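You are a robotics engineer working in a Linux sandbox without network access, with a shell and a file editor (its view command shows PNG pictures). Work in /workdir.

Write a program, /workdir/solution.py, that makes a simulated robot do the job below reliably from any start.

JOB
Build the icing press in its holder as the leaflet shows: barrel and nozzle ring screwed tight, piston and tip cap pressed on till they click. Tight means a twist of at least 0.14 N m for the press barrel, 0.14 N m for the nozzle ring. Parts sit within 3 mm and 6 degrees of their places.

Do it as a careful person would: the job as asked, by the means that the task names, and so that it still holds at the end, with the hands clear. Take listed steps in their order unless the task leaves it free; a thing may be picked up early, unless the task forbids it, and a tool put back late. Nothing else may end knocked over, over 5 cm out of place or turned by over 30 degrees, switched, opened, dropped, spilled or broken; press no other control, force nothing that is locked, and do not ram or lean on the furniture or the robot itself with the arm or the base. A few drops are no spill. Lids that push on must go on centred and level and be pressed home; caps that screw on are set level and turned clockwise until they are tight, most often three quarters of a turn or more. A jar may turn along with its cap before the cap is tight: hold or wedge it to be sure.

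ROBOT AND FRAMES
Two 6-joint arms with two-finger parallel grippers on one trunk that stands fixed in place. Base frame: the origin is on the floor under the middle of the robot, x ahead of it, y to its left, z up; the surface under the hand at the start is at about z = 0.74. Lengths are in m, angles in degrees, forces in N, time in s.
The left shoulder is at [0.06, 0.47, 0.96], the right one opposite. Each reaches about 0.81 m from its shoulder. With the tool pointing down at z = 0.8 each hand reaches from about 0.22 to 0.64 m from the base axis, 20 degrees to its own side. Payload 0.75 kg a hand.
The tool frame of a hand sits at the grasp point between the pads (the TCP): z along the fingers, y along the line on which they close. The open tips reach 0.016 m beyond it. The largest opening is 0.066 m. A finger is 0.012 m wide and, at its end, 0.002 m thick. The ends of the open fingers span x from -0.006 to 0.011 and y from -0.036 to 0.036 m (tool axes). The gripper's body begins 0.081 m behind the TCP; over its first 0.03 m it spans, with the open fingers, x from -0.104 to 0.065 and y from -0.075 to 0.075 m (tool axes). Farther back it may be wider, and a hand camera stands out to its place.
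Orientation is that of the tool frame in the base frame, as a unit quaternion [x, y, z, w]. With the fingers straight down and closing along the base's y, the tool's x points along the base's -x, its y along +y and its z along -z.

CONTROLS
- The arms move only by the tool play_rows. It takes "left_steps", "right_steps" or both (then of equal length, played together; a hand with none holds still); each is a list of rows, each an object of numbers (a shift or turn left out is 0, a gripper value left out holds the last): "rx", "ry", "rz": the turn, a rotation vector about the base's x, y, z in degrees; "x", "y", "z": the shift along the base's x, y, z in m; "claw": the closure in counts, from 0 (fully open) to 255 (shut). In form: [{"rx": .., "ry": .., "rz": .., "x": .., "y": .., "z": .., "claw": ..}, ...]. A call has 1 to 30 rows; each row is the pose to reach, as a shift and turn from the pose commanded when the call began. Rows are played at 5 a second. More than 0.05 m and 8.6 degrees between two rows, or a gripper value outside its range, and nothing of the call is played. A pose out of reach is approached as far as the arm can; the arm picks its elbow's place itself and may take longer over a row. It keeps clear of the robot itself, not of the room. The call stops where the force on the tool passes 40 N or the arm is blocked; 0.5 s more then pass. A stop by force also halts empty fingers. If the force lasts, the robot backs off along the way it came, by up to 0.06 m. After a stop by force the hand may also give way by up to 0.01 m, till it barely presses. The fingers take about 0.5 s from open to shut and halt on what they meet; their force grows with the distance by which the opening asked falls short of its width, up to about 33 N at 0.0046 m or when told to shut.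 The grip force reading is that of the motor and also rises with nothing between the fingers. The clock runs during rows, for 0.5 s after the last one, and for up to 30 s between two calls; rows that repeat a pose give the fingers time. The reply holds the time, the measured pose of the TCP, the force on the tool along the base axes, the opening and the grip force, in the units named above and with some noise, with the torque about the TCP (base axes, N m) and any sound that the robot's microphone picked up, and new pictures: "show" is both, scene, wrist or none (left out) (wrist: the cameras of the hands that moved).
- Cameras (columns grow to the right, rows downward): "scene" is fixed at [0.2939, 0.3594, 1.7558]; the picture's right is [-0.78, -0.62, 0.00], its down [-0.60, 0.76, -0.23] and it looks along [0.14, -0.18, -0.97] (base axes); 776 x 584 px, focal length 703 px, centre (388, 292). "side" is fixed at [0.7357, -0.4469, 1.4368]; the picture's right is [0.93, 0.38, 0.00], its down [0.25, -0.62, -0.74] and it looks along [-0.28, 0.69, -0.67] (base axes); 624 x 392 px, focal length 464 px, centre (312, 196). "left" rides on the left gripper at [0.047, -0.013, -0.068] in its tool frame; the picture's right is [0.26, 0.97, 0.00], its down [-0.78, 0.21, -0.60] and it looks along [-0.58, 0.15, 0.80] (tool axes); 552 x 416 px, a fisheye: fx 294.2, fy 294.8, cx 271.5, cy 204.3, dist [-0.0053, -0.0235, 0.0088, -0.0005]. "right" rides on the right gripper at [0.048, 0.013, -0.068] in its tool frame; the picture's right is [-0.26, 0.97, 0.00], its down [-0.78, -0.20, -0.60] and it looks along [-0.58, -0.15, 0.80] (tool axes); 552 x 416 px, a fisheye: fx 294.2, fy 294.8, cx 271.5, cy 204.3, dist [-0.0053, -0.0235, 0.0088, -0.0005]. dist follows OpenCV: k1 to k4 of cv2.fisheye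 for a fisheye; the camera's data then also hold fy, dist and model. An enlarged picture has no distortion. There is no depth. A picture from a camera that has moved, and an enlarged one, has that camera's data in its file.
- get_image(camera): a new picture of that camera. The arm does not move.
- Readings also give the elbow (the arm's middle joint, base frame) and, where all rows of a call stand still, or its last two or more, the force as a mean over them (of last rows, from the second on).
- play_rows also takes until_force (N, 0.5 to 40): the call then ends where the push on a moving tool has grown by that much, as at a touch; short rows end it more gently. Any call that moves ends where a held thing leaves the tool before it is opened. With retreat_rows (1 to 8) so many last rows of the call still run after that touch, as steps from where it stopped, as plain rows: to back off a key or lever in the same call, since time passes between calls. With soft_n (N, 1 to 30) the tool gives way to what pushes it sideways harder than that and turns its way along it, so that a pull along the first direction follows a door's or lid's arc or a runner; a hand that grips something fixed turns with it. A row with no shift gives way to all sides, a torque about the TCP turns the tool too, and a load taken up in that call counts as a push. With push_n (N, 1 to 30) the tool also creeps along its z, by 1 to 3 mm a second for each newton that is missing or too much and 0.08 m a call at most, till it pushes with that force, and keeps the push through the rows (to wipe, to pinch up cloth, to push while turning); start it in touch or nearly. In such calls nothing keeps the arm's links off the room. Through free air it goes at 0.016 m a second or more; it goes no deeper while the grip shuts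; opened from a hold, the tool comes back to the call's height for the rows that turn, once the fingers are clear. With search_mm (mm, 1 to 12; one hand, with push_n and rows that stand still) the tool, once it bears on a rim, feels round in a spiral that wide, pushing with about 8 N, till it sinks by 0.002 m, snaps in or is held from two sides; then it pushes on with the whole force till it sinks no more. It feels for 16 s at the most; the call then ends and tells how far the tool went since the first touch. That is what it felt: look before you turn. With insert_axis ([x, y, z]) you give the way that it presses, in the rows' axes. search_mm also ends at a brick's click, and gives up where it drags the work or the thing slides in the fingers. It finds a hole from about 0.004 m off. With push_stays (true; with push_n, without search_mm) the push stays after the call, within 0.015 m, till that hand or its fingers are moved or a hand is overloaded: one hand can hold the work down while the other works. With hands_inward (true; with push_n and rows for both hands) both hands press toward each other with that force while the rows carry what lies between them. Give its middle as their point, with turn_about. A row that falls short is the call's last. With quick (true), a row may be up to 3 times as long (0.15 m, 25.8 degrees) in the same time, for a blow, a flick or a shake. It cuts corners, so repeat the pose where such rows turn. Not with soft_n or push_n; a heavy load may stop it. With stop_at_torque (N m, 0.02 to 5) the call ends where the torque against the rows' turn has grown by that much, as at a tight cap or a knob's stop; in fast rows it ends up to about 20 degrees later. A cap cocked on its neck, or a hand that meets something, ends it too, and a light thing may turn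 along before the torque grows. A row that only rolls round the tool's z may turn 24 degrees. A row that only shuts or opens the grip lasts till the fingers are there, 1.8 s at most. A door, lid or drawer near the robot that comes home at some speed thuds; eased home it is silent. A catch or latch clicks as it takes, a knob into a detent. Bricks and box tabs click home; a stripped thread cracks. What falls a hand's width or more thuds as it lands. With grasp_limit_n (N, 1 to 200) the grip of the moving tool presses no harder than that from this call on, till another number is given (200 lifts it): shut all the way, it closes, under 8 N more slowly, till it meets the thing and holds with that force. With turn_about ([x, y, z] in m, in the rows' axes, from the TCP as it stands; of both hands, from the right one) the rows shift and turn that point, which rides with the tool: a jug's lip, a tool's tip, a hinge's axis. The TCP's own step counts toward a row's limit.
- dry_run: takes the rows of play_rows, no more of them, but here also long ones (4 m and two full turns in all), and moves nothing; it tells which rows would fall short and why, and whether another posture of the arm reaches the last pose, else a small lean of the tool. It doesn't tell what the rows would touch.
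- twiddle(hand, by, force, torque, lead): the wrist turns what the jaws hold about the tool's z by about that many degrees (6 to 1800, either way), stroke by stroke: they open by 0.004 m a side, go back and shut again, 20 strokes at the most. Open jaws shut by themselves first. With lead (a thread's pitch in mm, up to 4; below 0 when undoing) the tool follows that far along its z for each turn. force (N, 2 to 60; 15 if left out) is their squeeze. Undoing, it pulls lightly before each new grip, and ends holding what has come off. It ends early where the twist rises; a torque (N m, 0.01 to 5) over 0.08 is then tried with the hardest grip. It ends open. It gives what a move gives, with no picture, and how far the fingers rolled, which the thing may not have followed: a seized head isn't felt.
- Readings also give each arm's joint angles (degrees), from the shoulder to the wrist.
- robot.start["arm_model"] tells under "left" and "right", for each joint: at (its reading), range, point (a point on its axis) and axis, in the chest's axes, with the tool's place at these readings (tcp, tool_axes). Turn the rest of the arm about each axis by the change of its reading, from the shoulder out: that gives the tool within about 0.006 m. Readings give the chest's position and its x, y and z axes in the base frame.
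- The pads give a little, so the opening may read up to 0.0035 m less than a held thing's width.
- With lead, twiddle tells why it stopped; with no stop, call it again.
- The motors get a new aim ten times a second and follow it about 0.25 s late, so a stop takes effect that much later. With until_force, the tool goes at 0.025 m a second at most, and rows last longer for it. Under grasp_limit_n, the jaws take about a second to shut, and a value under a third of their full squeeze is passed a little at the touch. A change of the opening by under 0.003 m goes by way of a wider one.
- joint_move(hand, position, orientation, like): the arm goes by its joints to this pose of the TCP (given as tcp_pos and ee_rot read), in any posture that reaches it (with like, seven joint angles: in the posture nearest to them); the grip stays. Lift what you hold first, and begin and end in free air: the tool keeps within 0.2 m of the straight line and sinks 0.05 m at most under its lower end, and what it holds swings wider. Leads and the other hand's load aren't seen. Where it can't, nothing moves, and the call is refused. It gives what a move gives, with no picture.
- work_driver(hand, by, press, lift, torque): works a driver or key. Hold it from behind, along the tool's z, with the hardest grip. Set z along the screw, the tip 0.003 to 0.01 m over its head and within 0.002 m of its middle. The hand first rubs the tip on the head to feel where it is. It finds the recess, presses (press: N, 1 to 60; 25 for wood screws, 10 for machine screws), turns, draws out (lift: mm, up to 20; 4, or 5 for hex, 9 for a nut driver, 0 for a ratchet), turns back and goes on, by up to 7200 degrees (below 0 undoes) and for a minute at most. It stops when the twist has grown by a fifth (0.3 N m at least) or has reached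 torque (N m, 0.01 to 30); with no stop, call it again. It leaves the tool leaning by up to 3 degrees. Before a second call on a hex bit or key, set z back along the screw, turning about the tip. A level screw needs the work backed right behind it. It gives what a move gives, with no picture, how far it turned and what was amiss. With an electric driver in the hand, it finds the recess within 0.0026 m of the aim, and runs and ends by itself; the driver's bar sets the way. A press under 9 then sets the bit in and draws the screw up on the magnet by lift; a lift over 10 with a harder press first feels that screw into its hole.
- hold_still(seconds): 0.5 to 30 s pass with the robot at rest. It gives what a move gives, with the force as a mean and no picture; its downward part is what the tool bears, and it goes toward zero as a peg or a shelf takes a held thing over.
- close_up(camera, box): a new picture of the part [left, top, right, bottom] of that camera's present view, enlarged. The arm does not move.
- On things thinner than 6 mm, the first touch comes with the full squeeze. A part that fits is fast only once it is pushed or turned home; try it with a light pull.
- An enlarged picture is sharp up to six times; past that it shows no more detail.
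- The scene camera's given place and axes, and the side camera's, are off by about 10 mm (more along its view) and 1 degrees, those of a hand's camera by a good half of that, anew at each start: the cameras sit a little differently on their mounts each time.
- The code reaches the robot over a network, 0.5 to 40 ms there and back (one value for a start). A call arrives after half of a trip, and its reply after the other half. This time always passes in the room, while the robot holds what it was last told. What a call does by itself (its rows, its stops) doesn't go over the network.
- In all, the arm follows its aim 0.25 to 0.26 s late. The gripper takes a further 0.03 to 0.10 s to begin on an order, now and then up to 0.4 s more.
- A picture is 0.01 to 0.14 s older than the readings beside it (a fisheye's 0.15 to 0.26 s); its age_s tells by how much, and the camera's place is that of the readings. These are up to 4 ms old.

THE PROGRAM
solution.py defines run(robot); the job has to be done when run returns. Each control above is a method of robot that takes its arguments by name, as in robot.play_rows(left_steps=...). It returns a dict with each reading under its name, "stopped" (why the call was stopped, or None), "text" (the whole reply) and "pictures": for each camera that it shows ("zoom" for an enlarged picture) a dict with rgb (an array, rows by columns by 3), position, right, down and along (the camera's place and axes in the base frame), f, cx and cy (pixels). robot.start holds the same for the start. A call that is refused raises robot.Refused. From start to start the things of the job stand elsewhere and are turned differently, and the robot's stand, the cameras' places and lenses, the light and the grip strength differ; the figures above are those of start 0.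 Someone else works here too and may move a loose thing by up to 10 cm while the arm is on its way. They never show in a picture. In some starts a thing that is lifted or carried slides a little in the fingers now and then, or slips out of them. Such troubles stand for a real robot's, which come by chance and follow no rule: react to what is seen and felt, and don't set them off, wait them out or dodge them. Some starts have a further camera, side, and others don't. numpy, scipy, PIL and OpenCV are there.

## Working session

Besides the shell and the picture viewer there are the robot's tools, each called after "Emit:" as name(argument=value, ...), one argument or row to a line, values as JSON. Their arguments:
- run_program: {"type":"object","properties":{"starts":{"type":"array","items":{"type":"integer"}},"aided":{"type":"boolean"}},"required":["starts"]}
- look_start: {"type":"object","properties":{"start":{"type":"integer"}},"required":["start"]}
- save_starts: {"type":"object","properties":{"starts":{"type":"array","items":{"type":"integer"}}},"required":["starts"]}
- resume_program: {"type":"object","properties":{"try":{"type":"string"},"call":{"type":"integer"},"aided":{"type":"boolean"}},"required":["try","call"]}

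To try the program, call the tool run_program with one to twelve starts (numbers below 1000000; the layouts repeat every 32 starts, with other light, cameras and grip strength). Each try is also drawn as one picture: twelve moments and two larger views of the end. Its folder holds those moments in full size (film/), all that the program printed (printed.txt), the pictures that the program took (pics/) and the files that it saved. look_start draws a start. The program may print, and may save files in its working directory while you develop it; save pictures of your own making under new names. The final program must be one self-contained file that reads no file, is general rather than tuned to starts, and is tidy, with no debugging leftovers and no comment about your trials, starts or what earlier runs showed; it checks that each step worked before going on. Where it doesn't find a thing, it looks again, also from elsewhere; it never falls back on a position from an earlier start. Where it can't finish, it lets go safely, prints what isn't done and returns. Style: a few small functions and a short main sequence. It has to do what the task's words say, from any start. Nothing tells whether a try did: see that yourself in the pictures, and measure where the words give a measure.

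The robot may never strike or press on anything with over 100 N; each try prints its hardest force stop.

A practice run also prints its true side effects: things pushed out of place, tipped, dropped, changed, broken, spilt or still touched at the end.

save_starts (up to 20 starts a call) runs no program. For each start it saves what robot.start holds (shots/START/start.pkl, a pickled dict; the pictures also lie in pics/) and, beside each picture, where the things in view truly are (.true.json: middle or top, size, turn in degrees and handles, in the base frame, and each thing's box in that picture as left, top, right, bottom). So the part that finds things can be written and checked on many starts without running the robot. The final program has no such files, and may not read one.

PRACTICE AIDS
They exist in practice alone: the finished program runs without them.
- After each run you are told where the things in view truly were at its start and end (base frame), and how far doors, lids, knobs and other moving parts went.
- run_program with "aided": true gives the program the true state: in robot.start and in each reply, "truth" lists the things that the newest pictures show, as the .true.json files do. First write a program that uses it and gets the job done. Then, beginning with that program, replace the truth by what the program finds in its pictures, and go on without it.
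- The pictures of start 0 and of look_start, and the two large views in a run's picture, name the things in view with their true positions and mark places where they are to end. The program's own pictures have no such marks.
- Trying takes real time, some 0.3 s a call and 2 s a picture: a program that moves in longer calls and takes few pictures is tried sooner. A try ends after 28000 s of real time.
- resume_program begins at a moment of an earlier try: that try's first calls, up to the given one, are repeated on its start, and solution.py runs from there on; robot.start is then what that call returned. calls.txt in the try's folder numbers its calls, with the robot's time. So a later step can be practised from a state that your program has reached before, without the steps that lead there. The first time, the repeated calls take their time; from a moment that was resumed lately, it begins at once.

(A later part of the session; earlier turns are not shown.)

View /workdir/view/a.png

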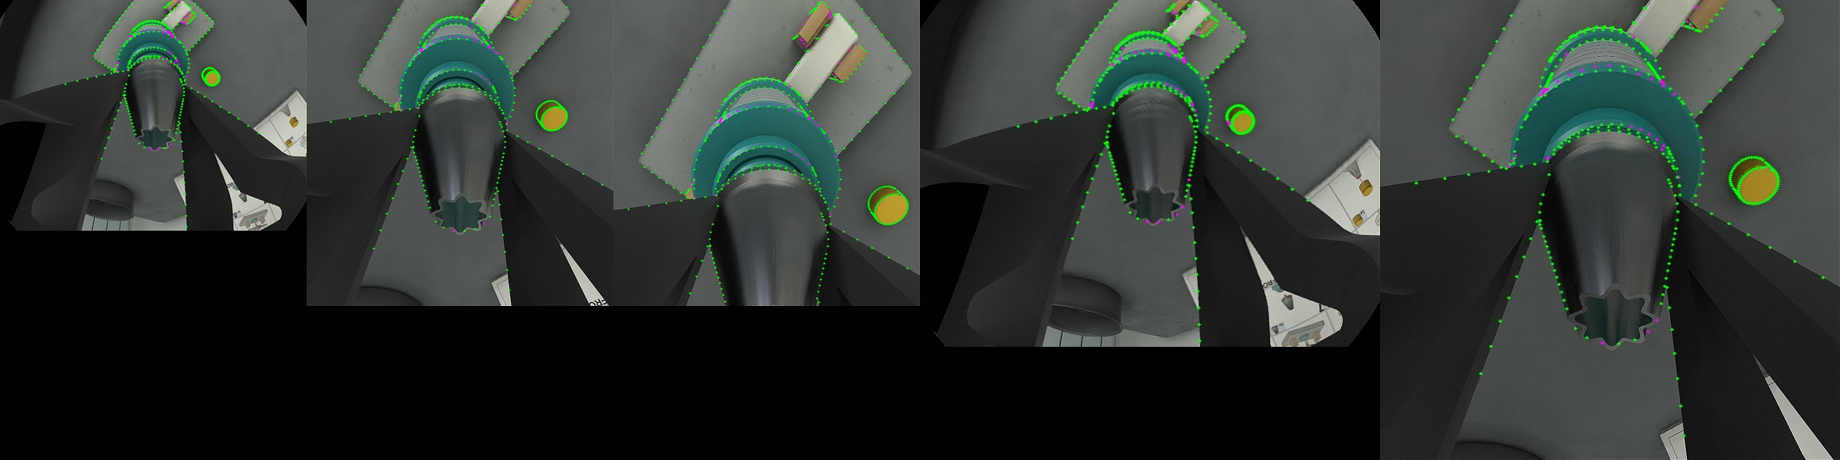

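```bash
cd /workdir; ls; ls src dev runs; wc -l src/*.py; cat mk; cat src/a_geometry.py src/b_things.py
```

```text
__pycache__
dev
mk
pics
runs
shots
solution.py
src
start0
view
dev:
ba.py
base0.py
dbg.py
dims.py
fr.py
hooks.py
k1.py
k2.py
k3.py
kin0.py
layouts.py
ll.py
m1.pkl
m1.py
m2.py
m3.pkl
m3.py
m4.py
m5.pkl
m5.py
m6.py
m7.py
m8.py
mont.py
mounts.pkl
n1.py
reach.py
s0.py
s1.py
s2.py
s3.py
x1.py
x2.py
x3.py
x4.py
x5.py

runs:
003_start0
004_start10
005_start10
005_start5
005_start8
006_start10
006_start5
007_start10
008_start10
008_start19
008_start31
009_start10
010_start0
011_start0
012_start0
012_start10
012_start14
012_start16
012_start28
012_start8
013_start0
014_start5
015_start14
016_start14
017_start14
018_start28
019_start14
020_start14
021_start14
022_start14
023_start14
024_start14
025_start14

src:
a_geometry.py
b_things.py
c_vision.py
d_arm.py
e_bench.py
f_plan.py
g_survey.py
h_steps.py
  178 src/a_geometry.py
   46 src/b_things.py
  210 src/c_vision.py
  199 src/d_arm.py
   98 src/e_bench.py
  163 src/f_plan.py
  114 src/g_survey.py
  244 src/h_steps.py
 1252 total
#!/bin/bash
# mk [extra files]: concatenates src + dev hooks + extras into solution.py
cd /workdir; cat src/*.py dev/hooks.py "$@" > solution.py; python -m py_compile solution.py
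import contextlib
import itertools
from collections import namedtuple

import cv2
import numpy as np
from numpy.linalg import inv, norm
from scipy.linalg import block_diag
from scipy.spatial import ConvexHull
from scipy.spatial.transform import Rotation

MM, DEG = 1e-3, np.pi / 180
TABLE = 0.74


# ---------------------------------------------------------------- poses and solids

def pose(place=(0, 0, 0), turn=(0, 0, 0)):
    """4x4 pose from a place and a rotation vector."""
    T = np.eye(4)
    T[:3, :3], T[:3, 3] = cv2.Rodrigues(np.array(turn, float))[0], place
    return T


def twist(T):
    """Place and rotation vector of a pose."""
    return np.r_[T[:3, 3], Rotation.from_matrix(T[:3, :3]).as_rotvec()]


def up(height):
    return pose((0, 0, height))


def yawed(angle):
    return pose(turn=(0, 0, angle))


def pitched(angle):
    return pose(turn=(0, angle, 0))


def upright(T):
    return pose(T[:3, 3], (0, 0, np.arctan2(T[1, 0], T[0, 0])))


def apply(T, points):
    return np.asarray(points, float) @ T[:3, :3].T + T[:3, 3]


def unit(v):
    return v / (norm(v, axis=-1, keepdims=True) + 1e-12)


def dot(a, b):
    return (a * b).sum(-1)


def wrap(angle, period=2 * np.pi):
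    return (angle + period / 2) % period - period / 2


def round_axis(radius, height, angles):
    return np.stack(np.broadcast_arrays(radius * np.cos(angles), radius * np.sin(angles), height), -1)


class Solid:
    """Samples along a solid's edges: corner, tangent, the two faces' normals, fillet, and whether it juts out.

    An edge whose fillet is given below 0 shows only where it lies on the outline.
    """

    def __init__(self, edges):
        columns = zip(*(np.broadcast_arrays(*edge) for edge in edges))
        self.corner, self.tangent, self.first, self.second, fillet, juts = map(np.vstack, columns)
        self.fillet, self.creased, self.juts = abs(fillet[:, :1]), fillet[:, 0] >= 0, juts[:, 0]
        self.middle = (self.corner.min(0) + self.corner.max(0)) / 2
        self.radius = norm(self.corner - self.middle, axis=1).max() + 3 * MM

    def contour(self, eye):
        """Rows of point, tangent, a point just outside, blur (0 on the outline) and whether it faces the eye."""
        ray, middle = self.corner - eye, self.first + self.second
        facing = (dot(self.first, ray) < 0).astype(int) + (dot(self.second, ray) < 0)
        across = unit(np.cross(self.tangent, ray))
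        side = np.where(dot(across, middle) < 0, -1, 1)[:, None]
        outward = np.where((facing == 1)[:, None], side * across, unit(middle * [1, 1, 0.6]))
        point = self.corner + self.fillet * (outward - middle / (1 + dot(self.first, self.second))[:, None])
        blur = (facing == 2) * (0.15 * MM + 0.25 * self.fillet[:, 0])
        shows = (facing == 1) & self.juts | (facing == 2) & self.creased
        return np.c_[point, side * self.tangent, self.corner + 0.25 * MM * outward, blur, shows]


class Lathe(Solid):
    """A solid of revolution. The profile (radius, height, fillet in mm) runs up the outside, then inward."""

    def __init__(self, *profile):
        profile = np.array(profile, float) * MM
        self.knots = profile[:, :2]
        self.steps = np.diff(self.knots, axis=0)
        self.normals = unit(self.steps[:, ::-1] * [1, -1])
        edges = []
        for (r, z, fillet), a, b in zip(profile[1:], self.normals, self.normals[1:]):
            phi = np.linspace(0, 2 * np.pi, 16 if r < 9 * MM else 48, endpoint=False)
            edges.append((round_axis(r, z, phi), round_axis(1, 0, phi + np.pi / 2), round_axis(*a, phi),
                          round_axis(*b, phi), fillet, a[0] * b[1] > a[1] * b[0]))
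        super().__init__(edges)
        self.wall = np.array([[*(knot + share * step), *normal]
                              for knot, step, normal in zip(self.knots, self.steps, self.normals) if normal[0] > 0.8
                              for share in np.linspace(0, 1, 2 + int(norm(step) / (2.3 * MM)))[1:-1]])

    def contour(self, eye):
        r, z, nr, nz = np.tile(self.wall, (2, 1)).T
        side = np.repeat([1, -1], len(self.wall))
        cosine = (nr * r + nz * (z - eye[2])) / (nr * norm(eye[:2]) + 1e-9)
        phi = np.arctan2(eye[1], eye[0]) + side * np.arccos(cosine.clip(-1, 1))
        point = round_axis(r, z, phi)
        limb = np.c_[point, -side[:, None] * round_axis(-nz, nr, phi), point + 0.25 * MM * round_axis(nr, nz, phi),
                     0 * r, abs(cosine) < 1]
        return np.vstack([super().contour(eye), limb])

    def hides(self, points, eye):
        """Whether the line from each point to the eye crosses the surface."""
        p, d = points[:, None], (eye - points)[:, None]
        (r, z), (dr, dz) = self.knots[:-1].T, self.steps.T + 1e-7
        base, slope = r * dz + dr * (p[..., 2] - z), dr * d[..., 2]
        a = dz ** 2 * dot(d[..., :2], d[..., :2]) - slope ** 2
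        b = dz ** 2 * dot(p[..., :2], d[..., :2]) - base * slope
        c = dz ** 2 * dot(p[..., :2], p[..., :2]) - base ** 2
        with np.errstate(all="ignore"):
            t = (-b + np.multiply.outer([1, -1], np.sqrt(b * b - a * c))) / a
            share = (p[..., 2] + t * d[..., 2] - z) / dz
        return ((t > 0) & (t < 1) & (share > 0) & (share < 1)).any((0, 2))


class Block(Solid):
    """A convex solid from its corners (mm)."""

    def __init__(self, corners, fillet=0.0):
        hull = ConvexHull(np.array(list(corners), float) * MM)
        self.planes, edges = hull.equations, []
        for (i, k), j in np.ndenumerate(hull.neighbors):
            first, second = self.planes[[i, j], :3]
            if i < j and first @ second < 0.985:
                a, b = hull.points[np.delete(hull.simplices[i], k)]
                count = 2 + int(1.9 * np.sqrt(norm(b - a) / MM) - 2.5)
                edges.append((np.linspace(a, b, max(count, 2))[1:-1], unit(b - a), first, second, fillet * MM, True))
        super().__init__(edges)

    def hides(self, points, eye):
        height = points @ self.planes[:, :3].T + self.planes[:, 3]
        rate = (eye - points) @ self.planes[:, :3].T + 1e-12
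        t = -height / rate
        return np.where(rate < 0, t, 0).max(1).clip(0) < np.where(rate > 0, t, 1).min(1).clip(None, 1)


def box(xs, ys, zs, fillet=0.0):
    return Block(itertools.product(xs, ys, zs), fillet)


class Frame:
    """A pose that rides on a parent frame, with the solids that stand in it."""

    def __init__(self, local, parent=None, solids=(), name=""):
        self.local, self.parent, self.solids, self.name = local, parent, solids, name
        self.doubt, self.in_sight, self.seen, self.home = None, 0, 0.0, None

    @property
    def T(self):
        return self.parent.T @ self.local if self.parent else self.local

    @property
    def place(self):
        return self.T[:3, 3]

    def put(self, T, parent=None):
        self.local, self.parent = inv(parent.T) @ T if parent else T, parent

    def rides_on(self, other):
        return self is other or bool(self.parent and self.parent.rides_on(other))


# ---------------------------------------------------------------- the things of the job

SOFT = -0.01
SOLIDS = {
    "holder": [box((-80, 80), (-55, 55), (1.9, 23.65), 2.8),
               Lathe((21.4, 23.7, 0), (21.4, 28.4, -0.5), (17.85, 28.4, -0.5), (17.85, 23.7, 0)),
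               *(box((44.05 * s, 60.05 * s), (-15.9, 15.9), (21, 55.85), 1.6) for s in (1, -1)),
               *(Block([(s * x, t * y, z) for x in (44.05, 60.05) for y, z in ((7.8, 54), (16.1, 54), (16.1, 68), (10.2, 68))], -1)
                 for s in (1, -1) for t in (1, -1))],
    "plunger": [Lathe((0, 0.9, 0), (17, 0.9, 0), (17, 16.2, 1.3), (4, 16.2, SOFT), (4, 95.5, SOFT), (2.8, 98, 0), (0, 98, 0))],
    "head": [Lathe((4.4, 1.1, 0), (27, 1.1, 0), (27, 9, 0), (26, 10, SOFT), (20.5, 10, SOFT), (20.5, 18.5, 0),
                   (19.1, 20, SOFT), (5.9, 20, SOFT), (4.4, 18.6, 0), (4.4, 1.1, 0)),
             box((-64, 64), (-8, 8), (0.5, 9), 1.9)],
    "piston": [Lathe((0, 1, 0), (19.55, 1, 0), (19.55, 8.1, 0), (13.55, 8.1, 0), (13.55, 16, SOFT), (12.05, 20, 0), (0, 20, 0))],
    "seal": [Lathe((14.3, 4, 0), (14.3, 1.2, 0), (20.3, 1.2, 0), (20.3, 6.8, 0), (19.1, 8, SOFT), (15.5, 8, SOFT),
                   (14.3, 6.8, 0), (14.3, 4, 0))],
    "barrel": [Lathe((0, 1.15, 0), (27, 1.15, 0), (27, 13.3, 0), (26, 14.4, SOFT), (23.95, 14.4, 0), (23.95, 83.4, SOFT),
                     (25, 83.4, 0), (25, 89.2, 0), (24.1, 90.1, SOFT), (16.5, 90.1, SOFT), (16.5, 101.2, 0),
                     (15.7, 102, SOFT), (12.55, 102, SOFT), (12.55, 105.2, 0), (11.7, 106, SOFT), (9.7, 106, SOFT),
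                     (8.9, 105.2, 0), (8.9, 90, SOFT), (0, 90, 0))],
    "nozzle": [Lathe((0, 0.75, 0), (16.25, 0.75, 0), (16.25, 3.8, 0.8), (14.3, 3.8, SOFT), (14.3, 11.2, SOFT),
                     (6.55, 40, SOFT), (0, 40, 0))],
    "ring": [Lathe((18, 0.95, 0), (22.1, 0.95, 0), (22.1, 18.05, 0.6), (14.8, 18.05, 0.5), (14.8, 15.85, 0),
                   (18, 15.85, SOFT), (18, 0.95, 0))],
    "cap": [Lathe((0, 0.9, 0), (13, 0.9, 0), (13, 19.9, 1.4), (0, 19.9, 0))],
}
CLUTTER = {
    "leaflet": [Block([(x, y, z) for y in (-210, 210) for x, z in ((-96, 3), (-92, 0), (55, 265), (59, 262))], SOFT)],
    "biscuit tin": [Lathe((0, 0, 0), (98, 0, 0), (98, 71, SOFT), (101, 71, 0), (101, 87, 0), (0, 87, 0))],
    "cake tin": [Lathe((0, 0, 0), (101, 0, 0), (104, 75, 0), (99, 75, 0), (98, 3, 0), (0, 3, 0))],
}
HEIGHT = {name: max(solid.corner[:, 2].max() for solid in solids) for name, solids in (SOLIDS | CLUTTER).items()}

# In the leaflet's order: width and height at which the fingertips take it, what it sits on, how high, and how it is made fast.
Part = namedtuple("Part", "name width grip base seat fastening")
PARTS = {name: Part(name, width * MM, grip * MM, base, seat * MM, fastening) for name, width, grip, base, seat, fastening in (
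    ("plunger", 8, 72, "holder", 24, None),
    ("head", 41, 12, "holder", 56, None),
    ("piston", 27, 10, "plunger", 89, "press"),
    ("seal", 40.6, 2, "piston", 9, None),
    ("barrel", 48, 72, "head", 10, "screw"),
    ("nozzle", 28.6, 5.5, "barrel", 102, None),
    ("ring", 44.2, 4, "barrel", 90, "screw"),
    ("cap", 26, 4, "nozzle", 25, "press"))}
```

```bash
cd /workdir; cat src/c_vision.py src/d_arm.py
```

```text
# ---------------------------------------------------------------- pictures and edge fitting

class View:
    """A picture together with the frame of the camera that took it."""

    def __init__(self, picture, camera):
        self.camera, self.rgb = camera, picture["rgb"]
        self.lab = cv2.cvtColor(self.rgb.astype(np.float32) / 255, cv2.COLOR_RGB2Lab)
        self.focal = np.array([picture["f"], picture.get("fy", picture["f"])])
        self.centre = np.array([picture["cx"], picture["cy"]]) - 0.5
        self.fisheye = picture["dist"] if picture.get("model") == "fisheye" else None
        self.size = np.array(self.lab.shape[1::-1])

    def project(self, points):
        p = apply(inv(self.camera.T), points)
        if self.fisheye is None:
            return self.centre + self.focal * p[..., :2] / np.maximum(p[..., 2:], 1e-4)
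        angle = np.arctan2(norm(p[..., :2], axis=-1, keepdims=True), p[..., 2:])
        bend = np.polyval([*self.fisheye[::-1], 1], np.minimum(angle, 1.5) ** 2)
        return self.centre + self.focal * unit(p[..., :2]) * angle * bend

    def ray(self, pixel):
        """Direction in the room of a pixel."""
        flat = (np.asarray(pixel) - self.centre) / self.focal
        if self.fisheye is not None:
            angle = norm(flat)
            for _ in range(5):
                angle = norm(flat) / np.polyval([*self.fisheye[::-1], 1], angle ** 2)
            flat = unit(flat) * np.tan(angle)
        return self.camera.T[:3, :3] @ unit(np.r_[flat, 1])

    def on_level(self, pixel, height):
        eye, ray = self.camera.T[:3, 3], self.ray(pixel)
        return eye + ray * (height - eye[2]) / min(ray[2], -0.02)

    def shows(self, pixels):
        inside = ((pixels > 3) & (pixels < self.size - 4)).all(-1)
        return inside if self.fisheye is None else inside & (norm((pixels - self.centre) / self.focal, axis=-1) < 1)

    def scale(self, points):
        """Pixels per metre at these points."""
        return self.focal[0] / norm(points - self.camera.T[:3, 3], axis=-1)


def hidden(points, eye, bodies):
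    mask = np.zeros(len(points), bool)
    rays = unit(points - eye)
    for body in bodies:
        T = body.T
        for solid in body.solids:
            middle = apply(T, solid.middle) - eye
            near = middle @ middle - (rays @ middle) ** 2 < solid.radius ** 2
            if near.any():
                mask[near] |= solid.hides(apply(inv(T), points[near]), apply(inv(T), eye))
    return mask


class Trace:
    """The edges of one body that a view should show, and the picture's edges found near them."""

    def __init__(self, view, body, others=()):
        self.view, self.body = view, body
        eye = view.camera.T[:3, 3]
        rows = np.vstack([solid.contour(apply(inv(body.T), eye)) for solid in body.solids])
        keep = np.flatnonzero((rows[:, 10] > 0) & view.shows(view.project(apply(body.T, rows[:, :3]))))
        self.keep = keep[~hidden(apply(body.T, rows[keep, 6:9]), eye, {body, *others})]
        self.points, self.tangents, self.blur = rows[self.keep, :3], rows[self.keep, 3:6], rows[self.keep, 9]
        self.pixels = self.now()
        along = unit(view.project(apply(body.T, self.points + 0.1 * MM * self.tangents)) - self.pixels)
        self.normals = along[:, ::-1] * [1, -1]
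        self.scale = view.scale(apply(body.T, self.points))

    def now(self):
        return self.view.project(apply(self.body.T, self.points))

    def measure(self, reach):
        """Finds the picture's edges within reach (m) across each sample: their offsets (px) and clearness."""
        scale = np.median(self.scale)
        step = max(reach * scale / 12, 0.6)
        smooth = cv2.GaussianBlur(self.view.lab, (0, 0), max(0.6 * step, 0.7))
        across = self.pixels[:, None] + (step * np.arange(-14, 15))[:, None] * self.normals[:, None]
        along = (self.normals[:, ::-1] * [1, -1])[:, None] * max(0.25 * MM * scale, 0.7)
        strip = np.mean([cv2.remap(smooth, (across + k * along).astype(np.float32), None, cv2.INTER_LINEAR,
                                   borderMode=cv2.BORDER_REPLICATE) for k in range(-2, 3)], 0)
        slope = norm(strip[:, 2:] - strip[:, :-2], axis=-1) / min(step, 1)
        before, peak, after = slope[:, :-2], slope[:, 1:-1], slope[:, 2:]
        grain = 0.3 + 3 * np.quantile(slope, 0.3)
        is_edge = (peak > before) & (peak >= after) & (peak > grain)
        self.offsets = step * (np.arange(-12, 13) + is_edge * (after - before) / (4 * peak - 2 * (before + after) + 1e-9))
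        self.clearness = is_edge * peak ** 2 / (peak ** 2 + 3 * grain ** 2) * np.sqrt(peak / (peak.max(1, keepdims=True) + 1e-9))
        return self

    def misfit(self, slack):
        """For each sample, the way (m) to the likeliest edge, and how far that edge is believed."""
        moved = dot(self.now() - self.pixels, self.normals)
        gaps = (self.offsets - moved[:, None]) / self.scale[:, None]
        belief = self.clearness * np.exp(-0.5 * (gaps / self.spread(slack)[:, None]) ** 2)
        best = np.arange(len(gaps)), belief.argmax(1)
        return gaps[best], belief[best] / (belief[best] + 0.15)

    def spread(self, slack):
        return np.sqrt(slack ** 2 + self.blur ** 2 + (0.6 / self.scale) ** 2)

    def slopes(self, frames):
        """How the samples move across their edges (m) with a small twist of each frame."""
        points = apply(self.body.T, self.points)
        pixels = self.view.project(points)
        pull = np.stack([dot(self.view.project(points + 1e-5 * axis) - pixels, self.normals)
                         for axis in np.eye(3)], 1) / (1e-5 * self.scale[:, None])
        columns = []
        for frame in frames:
            sign, T = self.body.rides_on(frame) - self.view.camera.rides_on(frame), frame.T
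            columns += [sign * pull @ T[:3, :3], sign * np.cross(points - T[:3, 3], pull) @ T[:3, :3]]
        return np.hstack(columns)


def doubt(place, turn):
    """Covariance of a pose, from standard deviations in mm and degrees (one value, or one for each axis)."""
    return np.diag(np.r_[np.ones(3) * place * MM, np.ones(3) * turn * DEG] + 1e-6) ** 2


def fit(views, bodies, doubts, others=(), reaches=(3, 1.2), believed=None):
    """Moves the frames in doubts, which are believed to lie about where they are, till the bodies match the views.

    Leaves in each frame its remaining doubt, and in each body how many edge samples were in sight and the share seen.
    """
    frames = list(doubts)
    before = [(believed or {}).get(frame, frame.local) for frame in frames]
    stiffness = block_diag(*(inv(doubts[frame]) for frame in frames))
    for reach in np.array(reaches) * MM:
        traces = [Trace(view, body, [*bodies, *others]) for view in views for body in bodies]
        traces = [trace.measure(reach) for trace in traces if len(trace.points) > 3]
        for slack in reach * np.array([0.5, 0.35, 0.25, 0.18, 0.14, 0.14]):
            drift = np.concatenate([twist(inv(old) @ frame.local) for old, frame in zip(before, frames)])
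            normal, pull = stiffness.copy(), -stiffness @ drift
            for trace in traces:
                gaps, belief = trace.misfit(slack)
                slopes, weight = trace.slopes(frames), 0.3 * belief / trace.spread(slack) ** 2
                normal += slopes.T @ (slopes * weight[:, None])
                pull += slopes.T @ (weight * gaps)
            for frame, step in zip(frames, np.linalg.solve(normal, pull).reshape(-1, 6)):
                frame.local = frame.local @ pose(step[:3], step[3:])
    for i, frame in enumerate(frames):
        frame.doubt = inv(normal)[6 * i:6 * i + 6, 6 * i:6 * i + 6]
    for body in bodies:
        belief = np.concatenate([[]] + [trace.misfit(reach / 6)[1] for trace in traces if trace.body is body])
        body.in_sight, body.seen = len(belief), (belief > 0.5).sum() / (len(belief) + 8)


class EdgeMap:
    """A view's edges at a coarse grain (px), sorted by direction, for sliding outlines over."""

    def __init__(self, view, grain, mask=None):
        self.grain = max(grain, 1)
        small = cv2.resize(cv2.GaussianBlur(view.lab, (0, 0), 0.6 * self.grain), None,
                           fx=1 / self.grain, fy=1 / self.grain, interpolation=cv2.INTER_LINEAR)
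        gx, gy = cv2.Sobel(small, -1, 1, 0) / 4, cv2.Sobel(small, -1, 0, 1) / 4
        across = np.array([norm(gx * np.cos(a) + gy * np.sin(a), axis=-1) for a in np.arange(12) * 15 * DEG])
        strongest = across.max(0)
        level = 2 + 1.5 * cv2.GaussianBlur(strongest, (0, 0), 3)
        self.maps = ((across - 1.5 * np.roll(across, 6, 0)).clip(0) / (strongest + level)).astype(np.float32)
        if mask is not None:
            self.maps *= cv2.resize(mask, small.shape[1::-1])

    def slide(self, traces, reach):
        """The best score of the traces' outline within reach (px), and the shift (px) that gives it."""
        cells = np.rint((np.vstack([t.pixels for t in traces]) + 0.5) / self.grain - 0.5).astype(int)
        normals = np.vstack([t.normals for t in traces])
        turns = np.rint(np.arctan2(normals[:, 1], normals[:, 0]) / (15 * DEG)).astype(int) % 12
        n, (_, height, width) = int(reach / self.grain) + 1, self.maps.shape
        total = np.zeros((2 * n + 1, 2 * n + 1), np.float32)
        for (x, y), turn in zip(cells.tolist(), turns.tolist()):
            x0, y0, x1, y1 = max(x - n, 0), max(y - n, 0), min(x + n + 1, width), min(y + n + 1, height)
            total[y0 - y + n:y1 - y + n, x0 - x + n:x1 - x + n] += self.maps[turn, y0:y1, x0:x1]
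        _, score, _, best = cv2.minMaxLoc(total)
        return score / (len(cells) + 10), (np.array(best) - n) * self.grain


def slide_body(view, body, starts, reach, grain, mask=None, others=()):
    """Score and pose of the body's best match at the same height and within reach (m) of each pose, best first."""
    edges, results = EdgeMap(view, grain * np.median([view.scale(start[:3, 3]) for start in starts]), mask), []
    for start in starts:
        trace = Trace(view, Frame(start, None, body.solids), others)
        if len(trace.points):
            middle = apply(start, trace.points.mean(0))
            score, shift = edges.slide([trace], reach * view.scale(middle))
            results.append((score, pose(view.on_level(view.project(middle) + shift, middle[2]) - middle) @ start))
    return sorted(results, key=lambda result: -result[0])


def slide_camera(view, carrier, bodies, others, reach, grain, rolls=(0,)):
    """Turns the frame that carries the camera, by up to reach (rad), till the bodies match best."""
    start, eye, middle = carrier.T, view.camera.T[:3, 3], np.mean([body.T[:3, 3] for body in bodies], 0)
    edges, results = EdgeMap(view, grain * view.scale(middle)), []
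    for roll in rolls:
        carrier.put(pose(eye, roll * unit(middle - eye)) @ pose(-eye) @ start)
        score, shift = edges.slide([Trace(view, body, [*bodies, *others]) for body in bodies], reach * view.focal[0])
        turn = np.cross(view.ray(view.project(middle) + shift), unit(middle - eye))
        results.append((score, pose(eye, turn) @ pose(-eye) @ carrier.T))
    score, best = max(results, key=lambda result: result[0])
    carrier.put(best)
    return score


def camera_pose(picture):
    T = pose(picture["position"])
    T[:3, :3] = Rotation.from_matrix(np.c_[picture["right"], picture["down"], picture["along"]]).as_matrix()
    return T


# ---------------------------------------------------------------- the arms

UPPER, FORE, HAND = 0.30585, 0.3, 0.19975
SENSE, CRANK = {"left": [-1, 1, 1, -1, 1, -1], "right": 1}, np.array([0, 11.228, -11.228, 0, 0, 0]) * DEG
LOWEST, HIGHEST = np.array([[-165, -85, 16, -165, 14, -166], [165, 79, 160, 165, 121, 166]]) * DEG
SLACK = np.array([0.19, 0.62, 0.42, 0.12, 0.1, 0.18]) * DEG
STIFFNESS = np.array([200, 200, 240, 55, 80, 30])
OPEN, TIP = 66 * MM, np.array([4.3, 0, 16]) * MM
FINGERS = {s: [Block([(x, s * y, z) for x, z, ys in ((-0.8, 16, (0, 1.05)), (9.4, 16, (0, 1.05)), (-23.15, -48, (6.07, 28.3)),
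                                                     (22.4, -48, (6.07, 28.3))) for y in ys], SOFT)] for s in (1, -1)}
KNUCKLES = {s: [Block([(x, s * y, z) for x, z, thick in ((0, -32, 21), (20, -32, 21), (33, -47, 26), (33, -81, 27), (0, -81, 27))
                       for y in (2, thick)]), box((-29, 20), (2 * s, 27 * s), (-81, -46))] for s in (1, -1)}


class Setback(Exception):
    """A step did not work out."""


def links(shoulder, q):
    """Poses of the upper arm, the forearm and the tool."""
    upper = pose(shoulder, (0, 0, q[0])) @ pitched(q[1])
    fore = upper @ pose((0, 0, UPPER), (0, q[2], 0))
    return upper, fore, fore @ pose((0, 0, FORE), (0, 0, q[3])) @ pitched(q[4]) @ pose((0, 0, HAND), (0, 0, q[5]))


def joints(shoulder, T):
    """Joint angles, elbow up, for a pose of the tool; one out of reach is approached."""
    wrist = T[:3, 3] - HAND * T[:3, 2] - shoulder
    elbow = np.arccos(min((wrist @ wrist - UPPER ** 2 - FORE ** 2) / (2 * UPPER * FORE), np.cos(12 * DEG)))
    lift = np.arctan2(norm(wrist[:2]), wrist[2]) - np.arctan2(FORE * np.sin(elbow), UPPER + FORE * np.cos(elbow))
    swing = np.arctan2(wrist[1], wrist[0])
    R = (yawed(swing) @ pitched(lift + elbow)).T @ T
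    return np.array([swing, lift, elbow, np.arctan2(R[1, 2], R[0, 2]), np.arccos(R[2, 2].clip(-1, 1)), np.arctan2(R[2, 1], -R[2, 0])])


def levers(shoulder, q, point):
    """How a point of the tool shifts, and how the tool turns, with each joint (columns)."""
    upper, fore, tool = links(shoulder, q)
    wrist = apply(fore, (0, 0, FORE))
    axes = np.array([(0, 0, 1), upper[:3, 1], fore[:3, 1], fore[:3, 2], (fore @ yawed(q[3]))[:3, 1], tool[:3, 2]])
    return np.c_[np.cross(axes, point - np.array([shoulder, shoulder, fore[:3, 3], wrist, wrist, wrist])), axes].T


def stride(a, b):
    """The step between two postures as a share of the longest that a row may make."""
    step = twist(inv(links((0, 0, 0), a)[2]) @ links((0, 0, 0), b)[2])
    return max(norm(step[:3]) / 0.047, norm(step[3:]) / (8.2 * DEG))


def sag(q):
    """How far the arm's weight bends each joint away from its aim."""
    fore = FORE * np.sin(q[1] + q[2]) + 0.4 * HAND * np.sin(q[1] + q[2] + q[4])
    return np.array([0, 2.3 * (fore + UPPER * np.sin(q[1])), 1.9 * fore, 0, 0, 0]) * DEG


def derivative(T, varied):
    """Twists that lead from a pose to each of several poses, per 1e-4 of whatever was varied."""
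    return np.array([twist(inv(T) @ other) for other in varied]).T / 1e-4


class Arm:
    """One arm. It learns from its camera how the tool's true pose differs from the read one, and steers by that."""

    ERROR = np.r_[[2.5 * DEG] * 6, 0.7, 0.7, [12 * MM] * 3, [1 * MM] * 3, [0.5 * DEG] * 3]
    DRIFT = np.r_[[0.15 * DEG] * 6, 0, 0, [0.6 * MM] * 3, [0] * 6]

    def __init__(self, robot, side):
        self.robot, self.side, start = robot, side, robot.start
        self.shoulder = np.add(start["chest position"], start["arm_model"][side]["point"][1])
        self.error, self.error_doubt = 0 * self.ERROR, np.diag(self.ERROR ** 2)
        self.tool, self.point, self.trim, self.lean = Frame(pose()), TIP, np.zeros(6), np.zeros(6)
        self.q = self.aim = self.meant = None
        self.fingers = [Frame(pose(), self.tool, FINGERS[s], "finger") for s in (1, -1)]
        self.hand = self.fingers + [Frame(pose(), finger, KNUCKLES[s]) for finger, s in zip(self.fingers, (1, -1))]
        self.read(start)
        self.camera = Frame(inv(self.tool.T) @ camera_pose(start["pictures"][side]), self.tool)

    def true_pose(self, q, error=None):
        e = self.error if error is None else error
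        bent = q + e[:6] + np.r_[0, e[6:8], 0, 0, 0] * sag(q)
        return links(self.shoulder + e[8:11], bent)[2] @ pose(e[11:14], e[14:])

    def joints_for(self, T):
        """The readings at which the tool truly has this pose."""
        e = self.error
        q = bent = joints(self.shoulder + e[8:11], T @ inv(pose(e[11:14], e[14:]))) - e[:6]
        for _ in range(2):
            q = bent - np.r_[0, e[6:8], 0, 0, 0] * sag(q)
        return q

    def doubt(self):
        slopes = self.error_slopes()
        return slopes @ self.error_doubt @ slopes.T

    def error_slopes(self):
        return derivative(self.true_pose(self.q), [self.true_pose(self.q, self.error + 1e-4 * e) for e in np.eye(len(self.error))])

    def learn(self):
        """Takes the tool's freshly fitted pose into the error model."""
        for _ in range(3):
            gain = self.error_doubt @ self.error_slopes().T @ inv(self.doubt())
            self.error = self.error + gain @ twist(inv(self.true_pose(self.q)) @ self.tool.T)
        self.error_doubt = self.error_doubt - gain @ (self.doubt() - self.tool.doubt - doubt(0.3, 0.1)) @ gain.T

    def read(self, reply):
        q = np.delete(reply[f"{self.side}_joint angles"], 2) * SENSE[self.side] * DEG + CRANK
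        T = links(self.shoulder, q)[2]
        q += np.linalg.pinv(levers(self.shoulder, q, T[:3, 3])[:3]) @ (reply[f"{self.side}_tcp_pos"] - T[:3, 3])
        if self.q is not None:
            self.error_doubt = self.error_doubt + np.diag(self.DRIFT ** 2) * min(norm(q - self.q), 1)
        self.q, self.width, self.reply = q, reply[f"{self.side}_gripper_width"], reply
        self.force, self.torque = np.array(reply[f"{self.side}_ft_force"]), np.array(reply[f"{self.side}_ft_torque"])
        self.tool.put(self.true_pose(q))
        for finger, s in zip(self.fingers, (1, -1)):
            finger.local = pose((0, s * self.width / 2, 0))
        if reply["stopped"]:
            self.aim = self.meant = q
            raise Setback(f"the {self.side} arm stopped: {reply['stopped']}")

    def reset_aim(self, q):
        """A move by the joints, after which the commanded pose is known."""
        T = links(self.shoulder, q)[2]
        self.read(self.robot.joint_move(hand=self.side, position=T[:3, 3].tolist(),
                                        orientation=Rotation.from_matrix(T[:3, :3]).as_quat().tolist()))
        self.aim, self.meant = q, self.q

    def play(self, aims, claw=None, **options):
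        """Commands these joint angles one after the other."""
        for first in range(0, len(aims), 30):
            start, rows = links(self.shoulder, self.aim)[2], []
            for aim in aims[first:first + 30]:
                self.aim = aim.clip(LOWEST - 2 * DEG, HIGHEST + 2 * DEG)
                T = links(self.shoulder, self.aim)[2]
                step = np.r_[T[:3, 3] - start[:3, 3], twist(T @ inv(start))[3:] / DEG]
                rows.append(dict(zip(("x", "y", "z", "rx", "ry", "rz"), step.tolist())) | ({} if claw is None else {"claw": claw}))
            self.read(self.robot.play_rows(**{f"{self.side}_steps": rows}, **options))

    def glide(self, path, push=0.0, claw=None, **options):
        """Goes through these readings, aiming ahead of them by what weight and friction take, and by push."""
        aims = [self.aim]
        for q in np.add(path, self.trim):
            way = q - self.meant
            self.lean = (self.lean + way / (0.06 * DEG)).clip(-1, 1)
            count = 1 + int(max(abs(way)[:3].sum() / 3.6, abs(way).sum() / 8) / DEG)
            aims += [p - sag(p) + SLACK * self.lean + push for p in np.linspace(self.meant, q, count + 1)[1:]]
            self.meant = q
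        self.play([q for a, b in zip(aims, aims[1:]) for q in np.linspace(a, b, 2 + int(stride(a, b)))[1:]], claw, **options)

    def miss(self, goal):
        """The shift of the working point, and the turn, that are left to this pose of the tool."""
        return apply(goal, self.point) - apply(self.tool.T, self.point), twist(goal @ inv(self.tool.T))[3:]

    def correct(self, shift, turn):
        turn = turn - turn.clip(-0.25 * DEG, 0.25 * DEG)
        step = np.linalg.solve(levers(self.shoulder, self.q, apply(links(self.shoulder, self.q)[2], self.point)), np.r_[shift, turn])
        self.trim = (self.trim + 0.6 * step).clip(-DEG, DEG)

    def settle(self, goal, within=0.4 * MM, tries=10):
        """Corrects in free air till the working point is in line with the goal."""
        for _ in range(tries):
            self.glide([self.joints_for(goal)])
            shift, turn = self.miss(goal)
            if norm(shift * [1, 1, 0.5]) < within and norm(turn) < 0.4 * DEG + 12 * within:
                break
            self.correct(shift, turn)

    def rest(self, claw=None, rows=1, **options):
        """Takes the lead over friction out of the aim, so that the arm stands still."""
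        self.lean *= 0
        self.glide([self.meant - self.trim] * rows, claw=claw, **options)

    def relax(self):
        """Aims where the arm is, so that it pushes no longer."""
        self.meant = self.q + self.trim
        self.rest()

    def open(self, width):
        self.rest(int(np.clip(255 * (1 - width / OPEN), 0, 255)), rows=4)

    def push_for(self, force):
        """By how much the aim has to lead for the working point to exert this force."""
        return force @ levers(self.shoulder, self.q, apply(links(self.shoulder, self.q)[2], self.point))[:3] / STIFFNESS

    def bear(self, goal, sink, force):
        """One step in touch with the work: in line with the goal, a little lower than now, and pushing down with the force."""
        goal = up(-self.miss(goal)[0][2] - sink) @ goal
        self.meant = self.q + self.trim
        self.glide([self.joints_for(goal)], self.push_for([0, 0, -force]))
        shift, turn = self.miss(goal)
        self.correct(shift * [0.5, 0.5, 0], turn * [0.5, 0.5, 0])

    def clicked(self):
        return any(sound in (self.reply.get("heard") or "") for sound in ("snap", "click"))

    def twisting(self):
        """The torque about the upright through the working point with which the work resists a clockwise turn."""
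        return (self.torque - np.cross(self.tool.T[:3, :3] @ self.point, self.force))[2]
```

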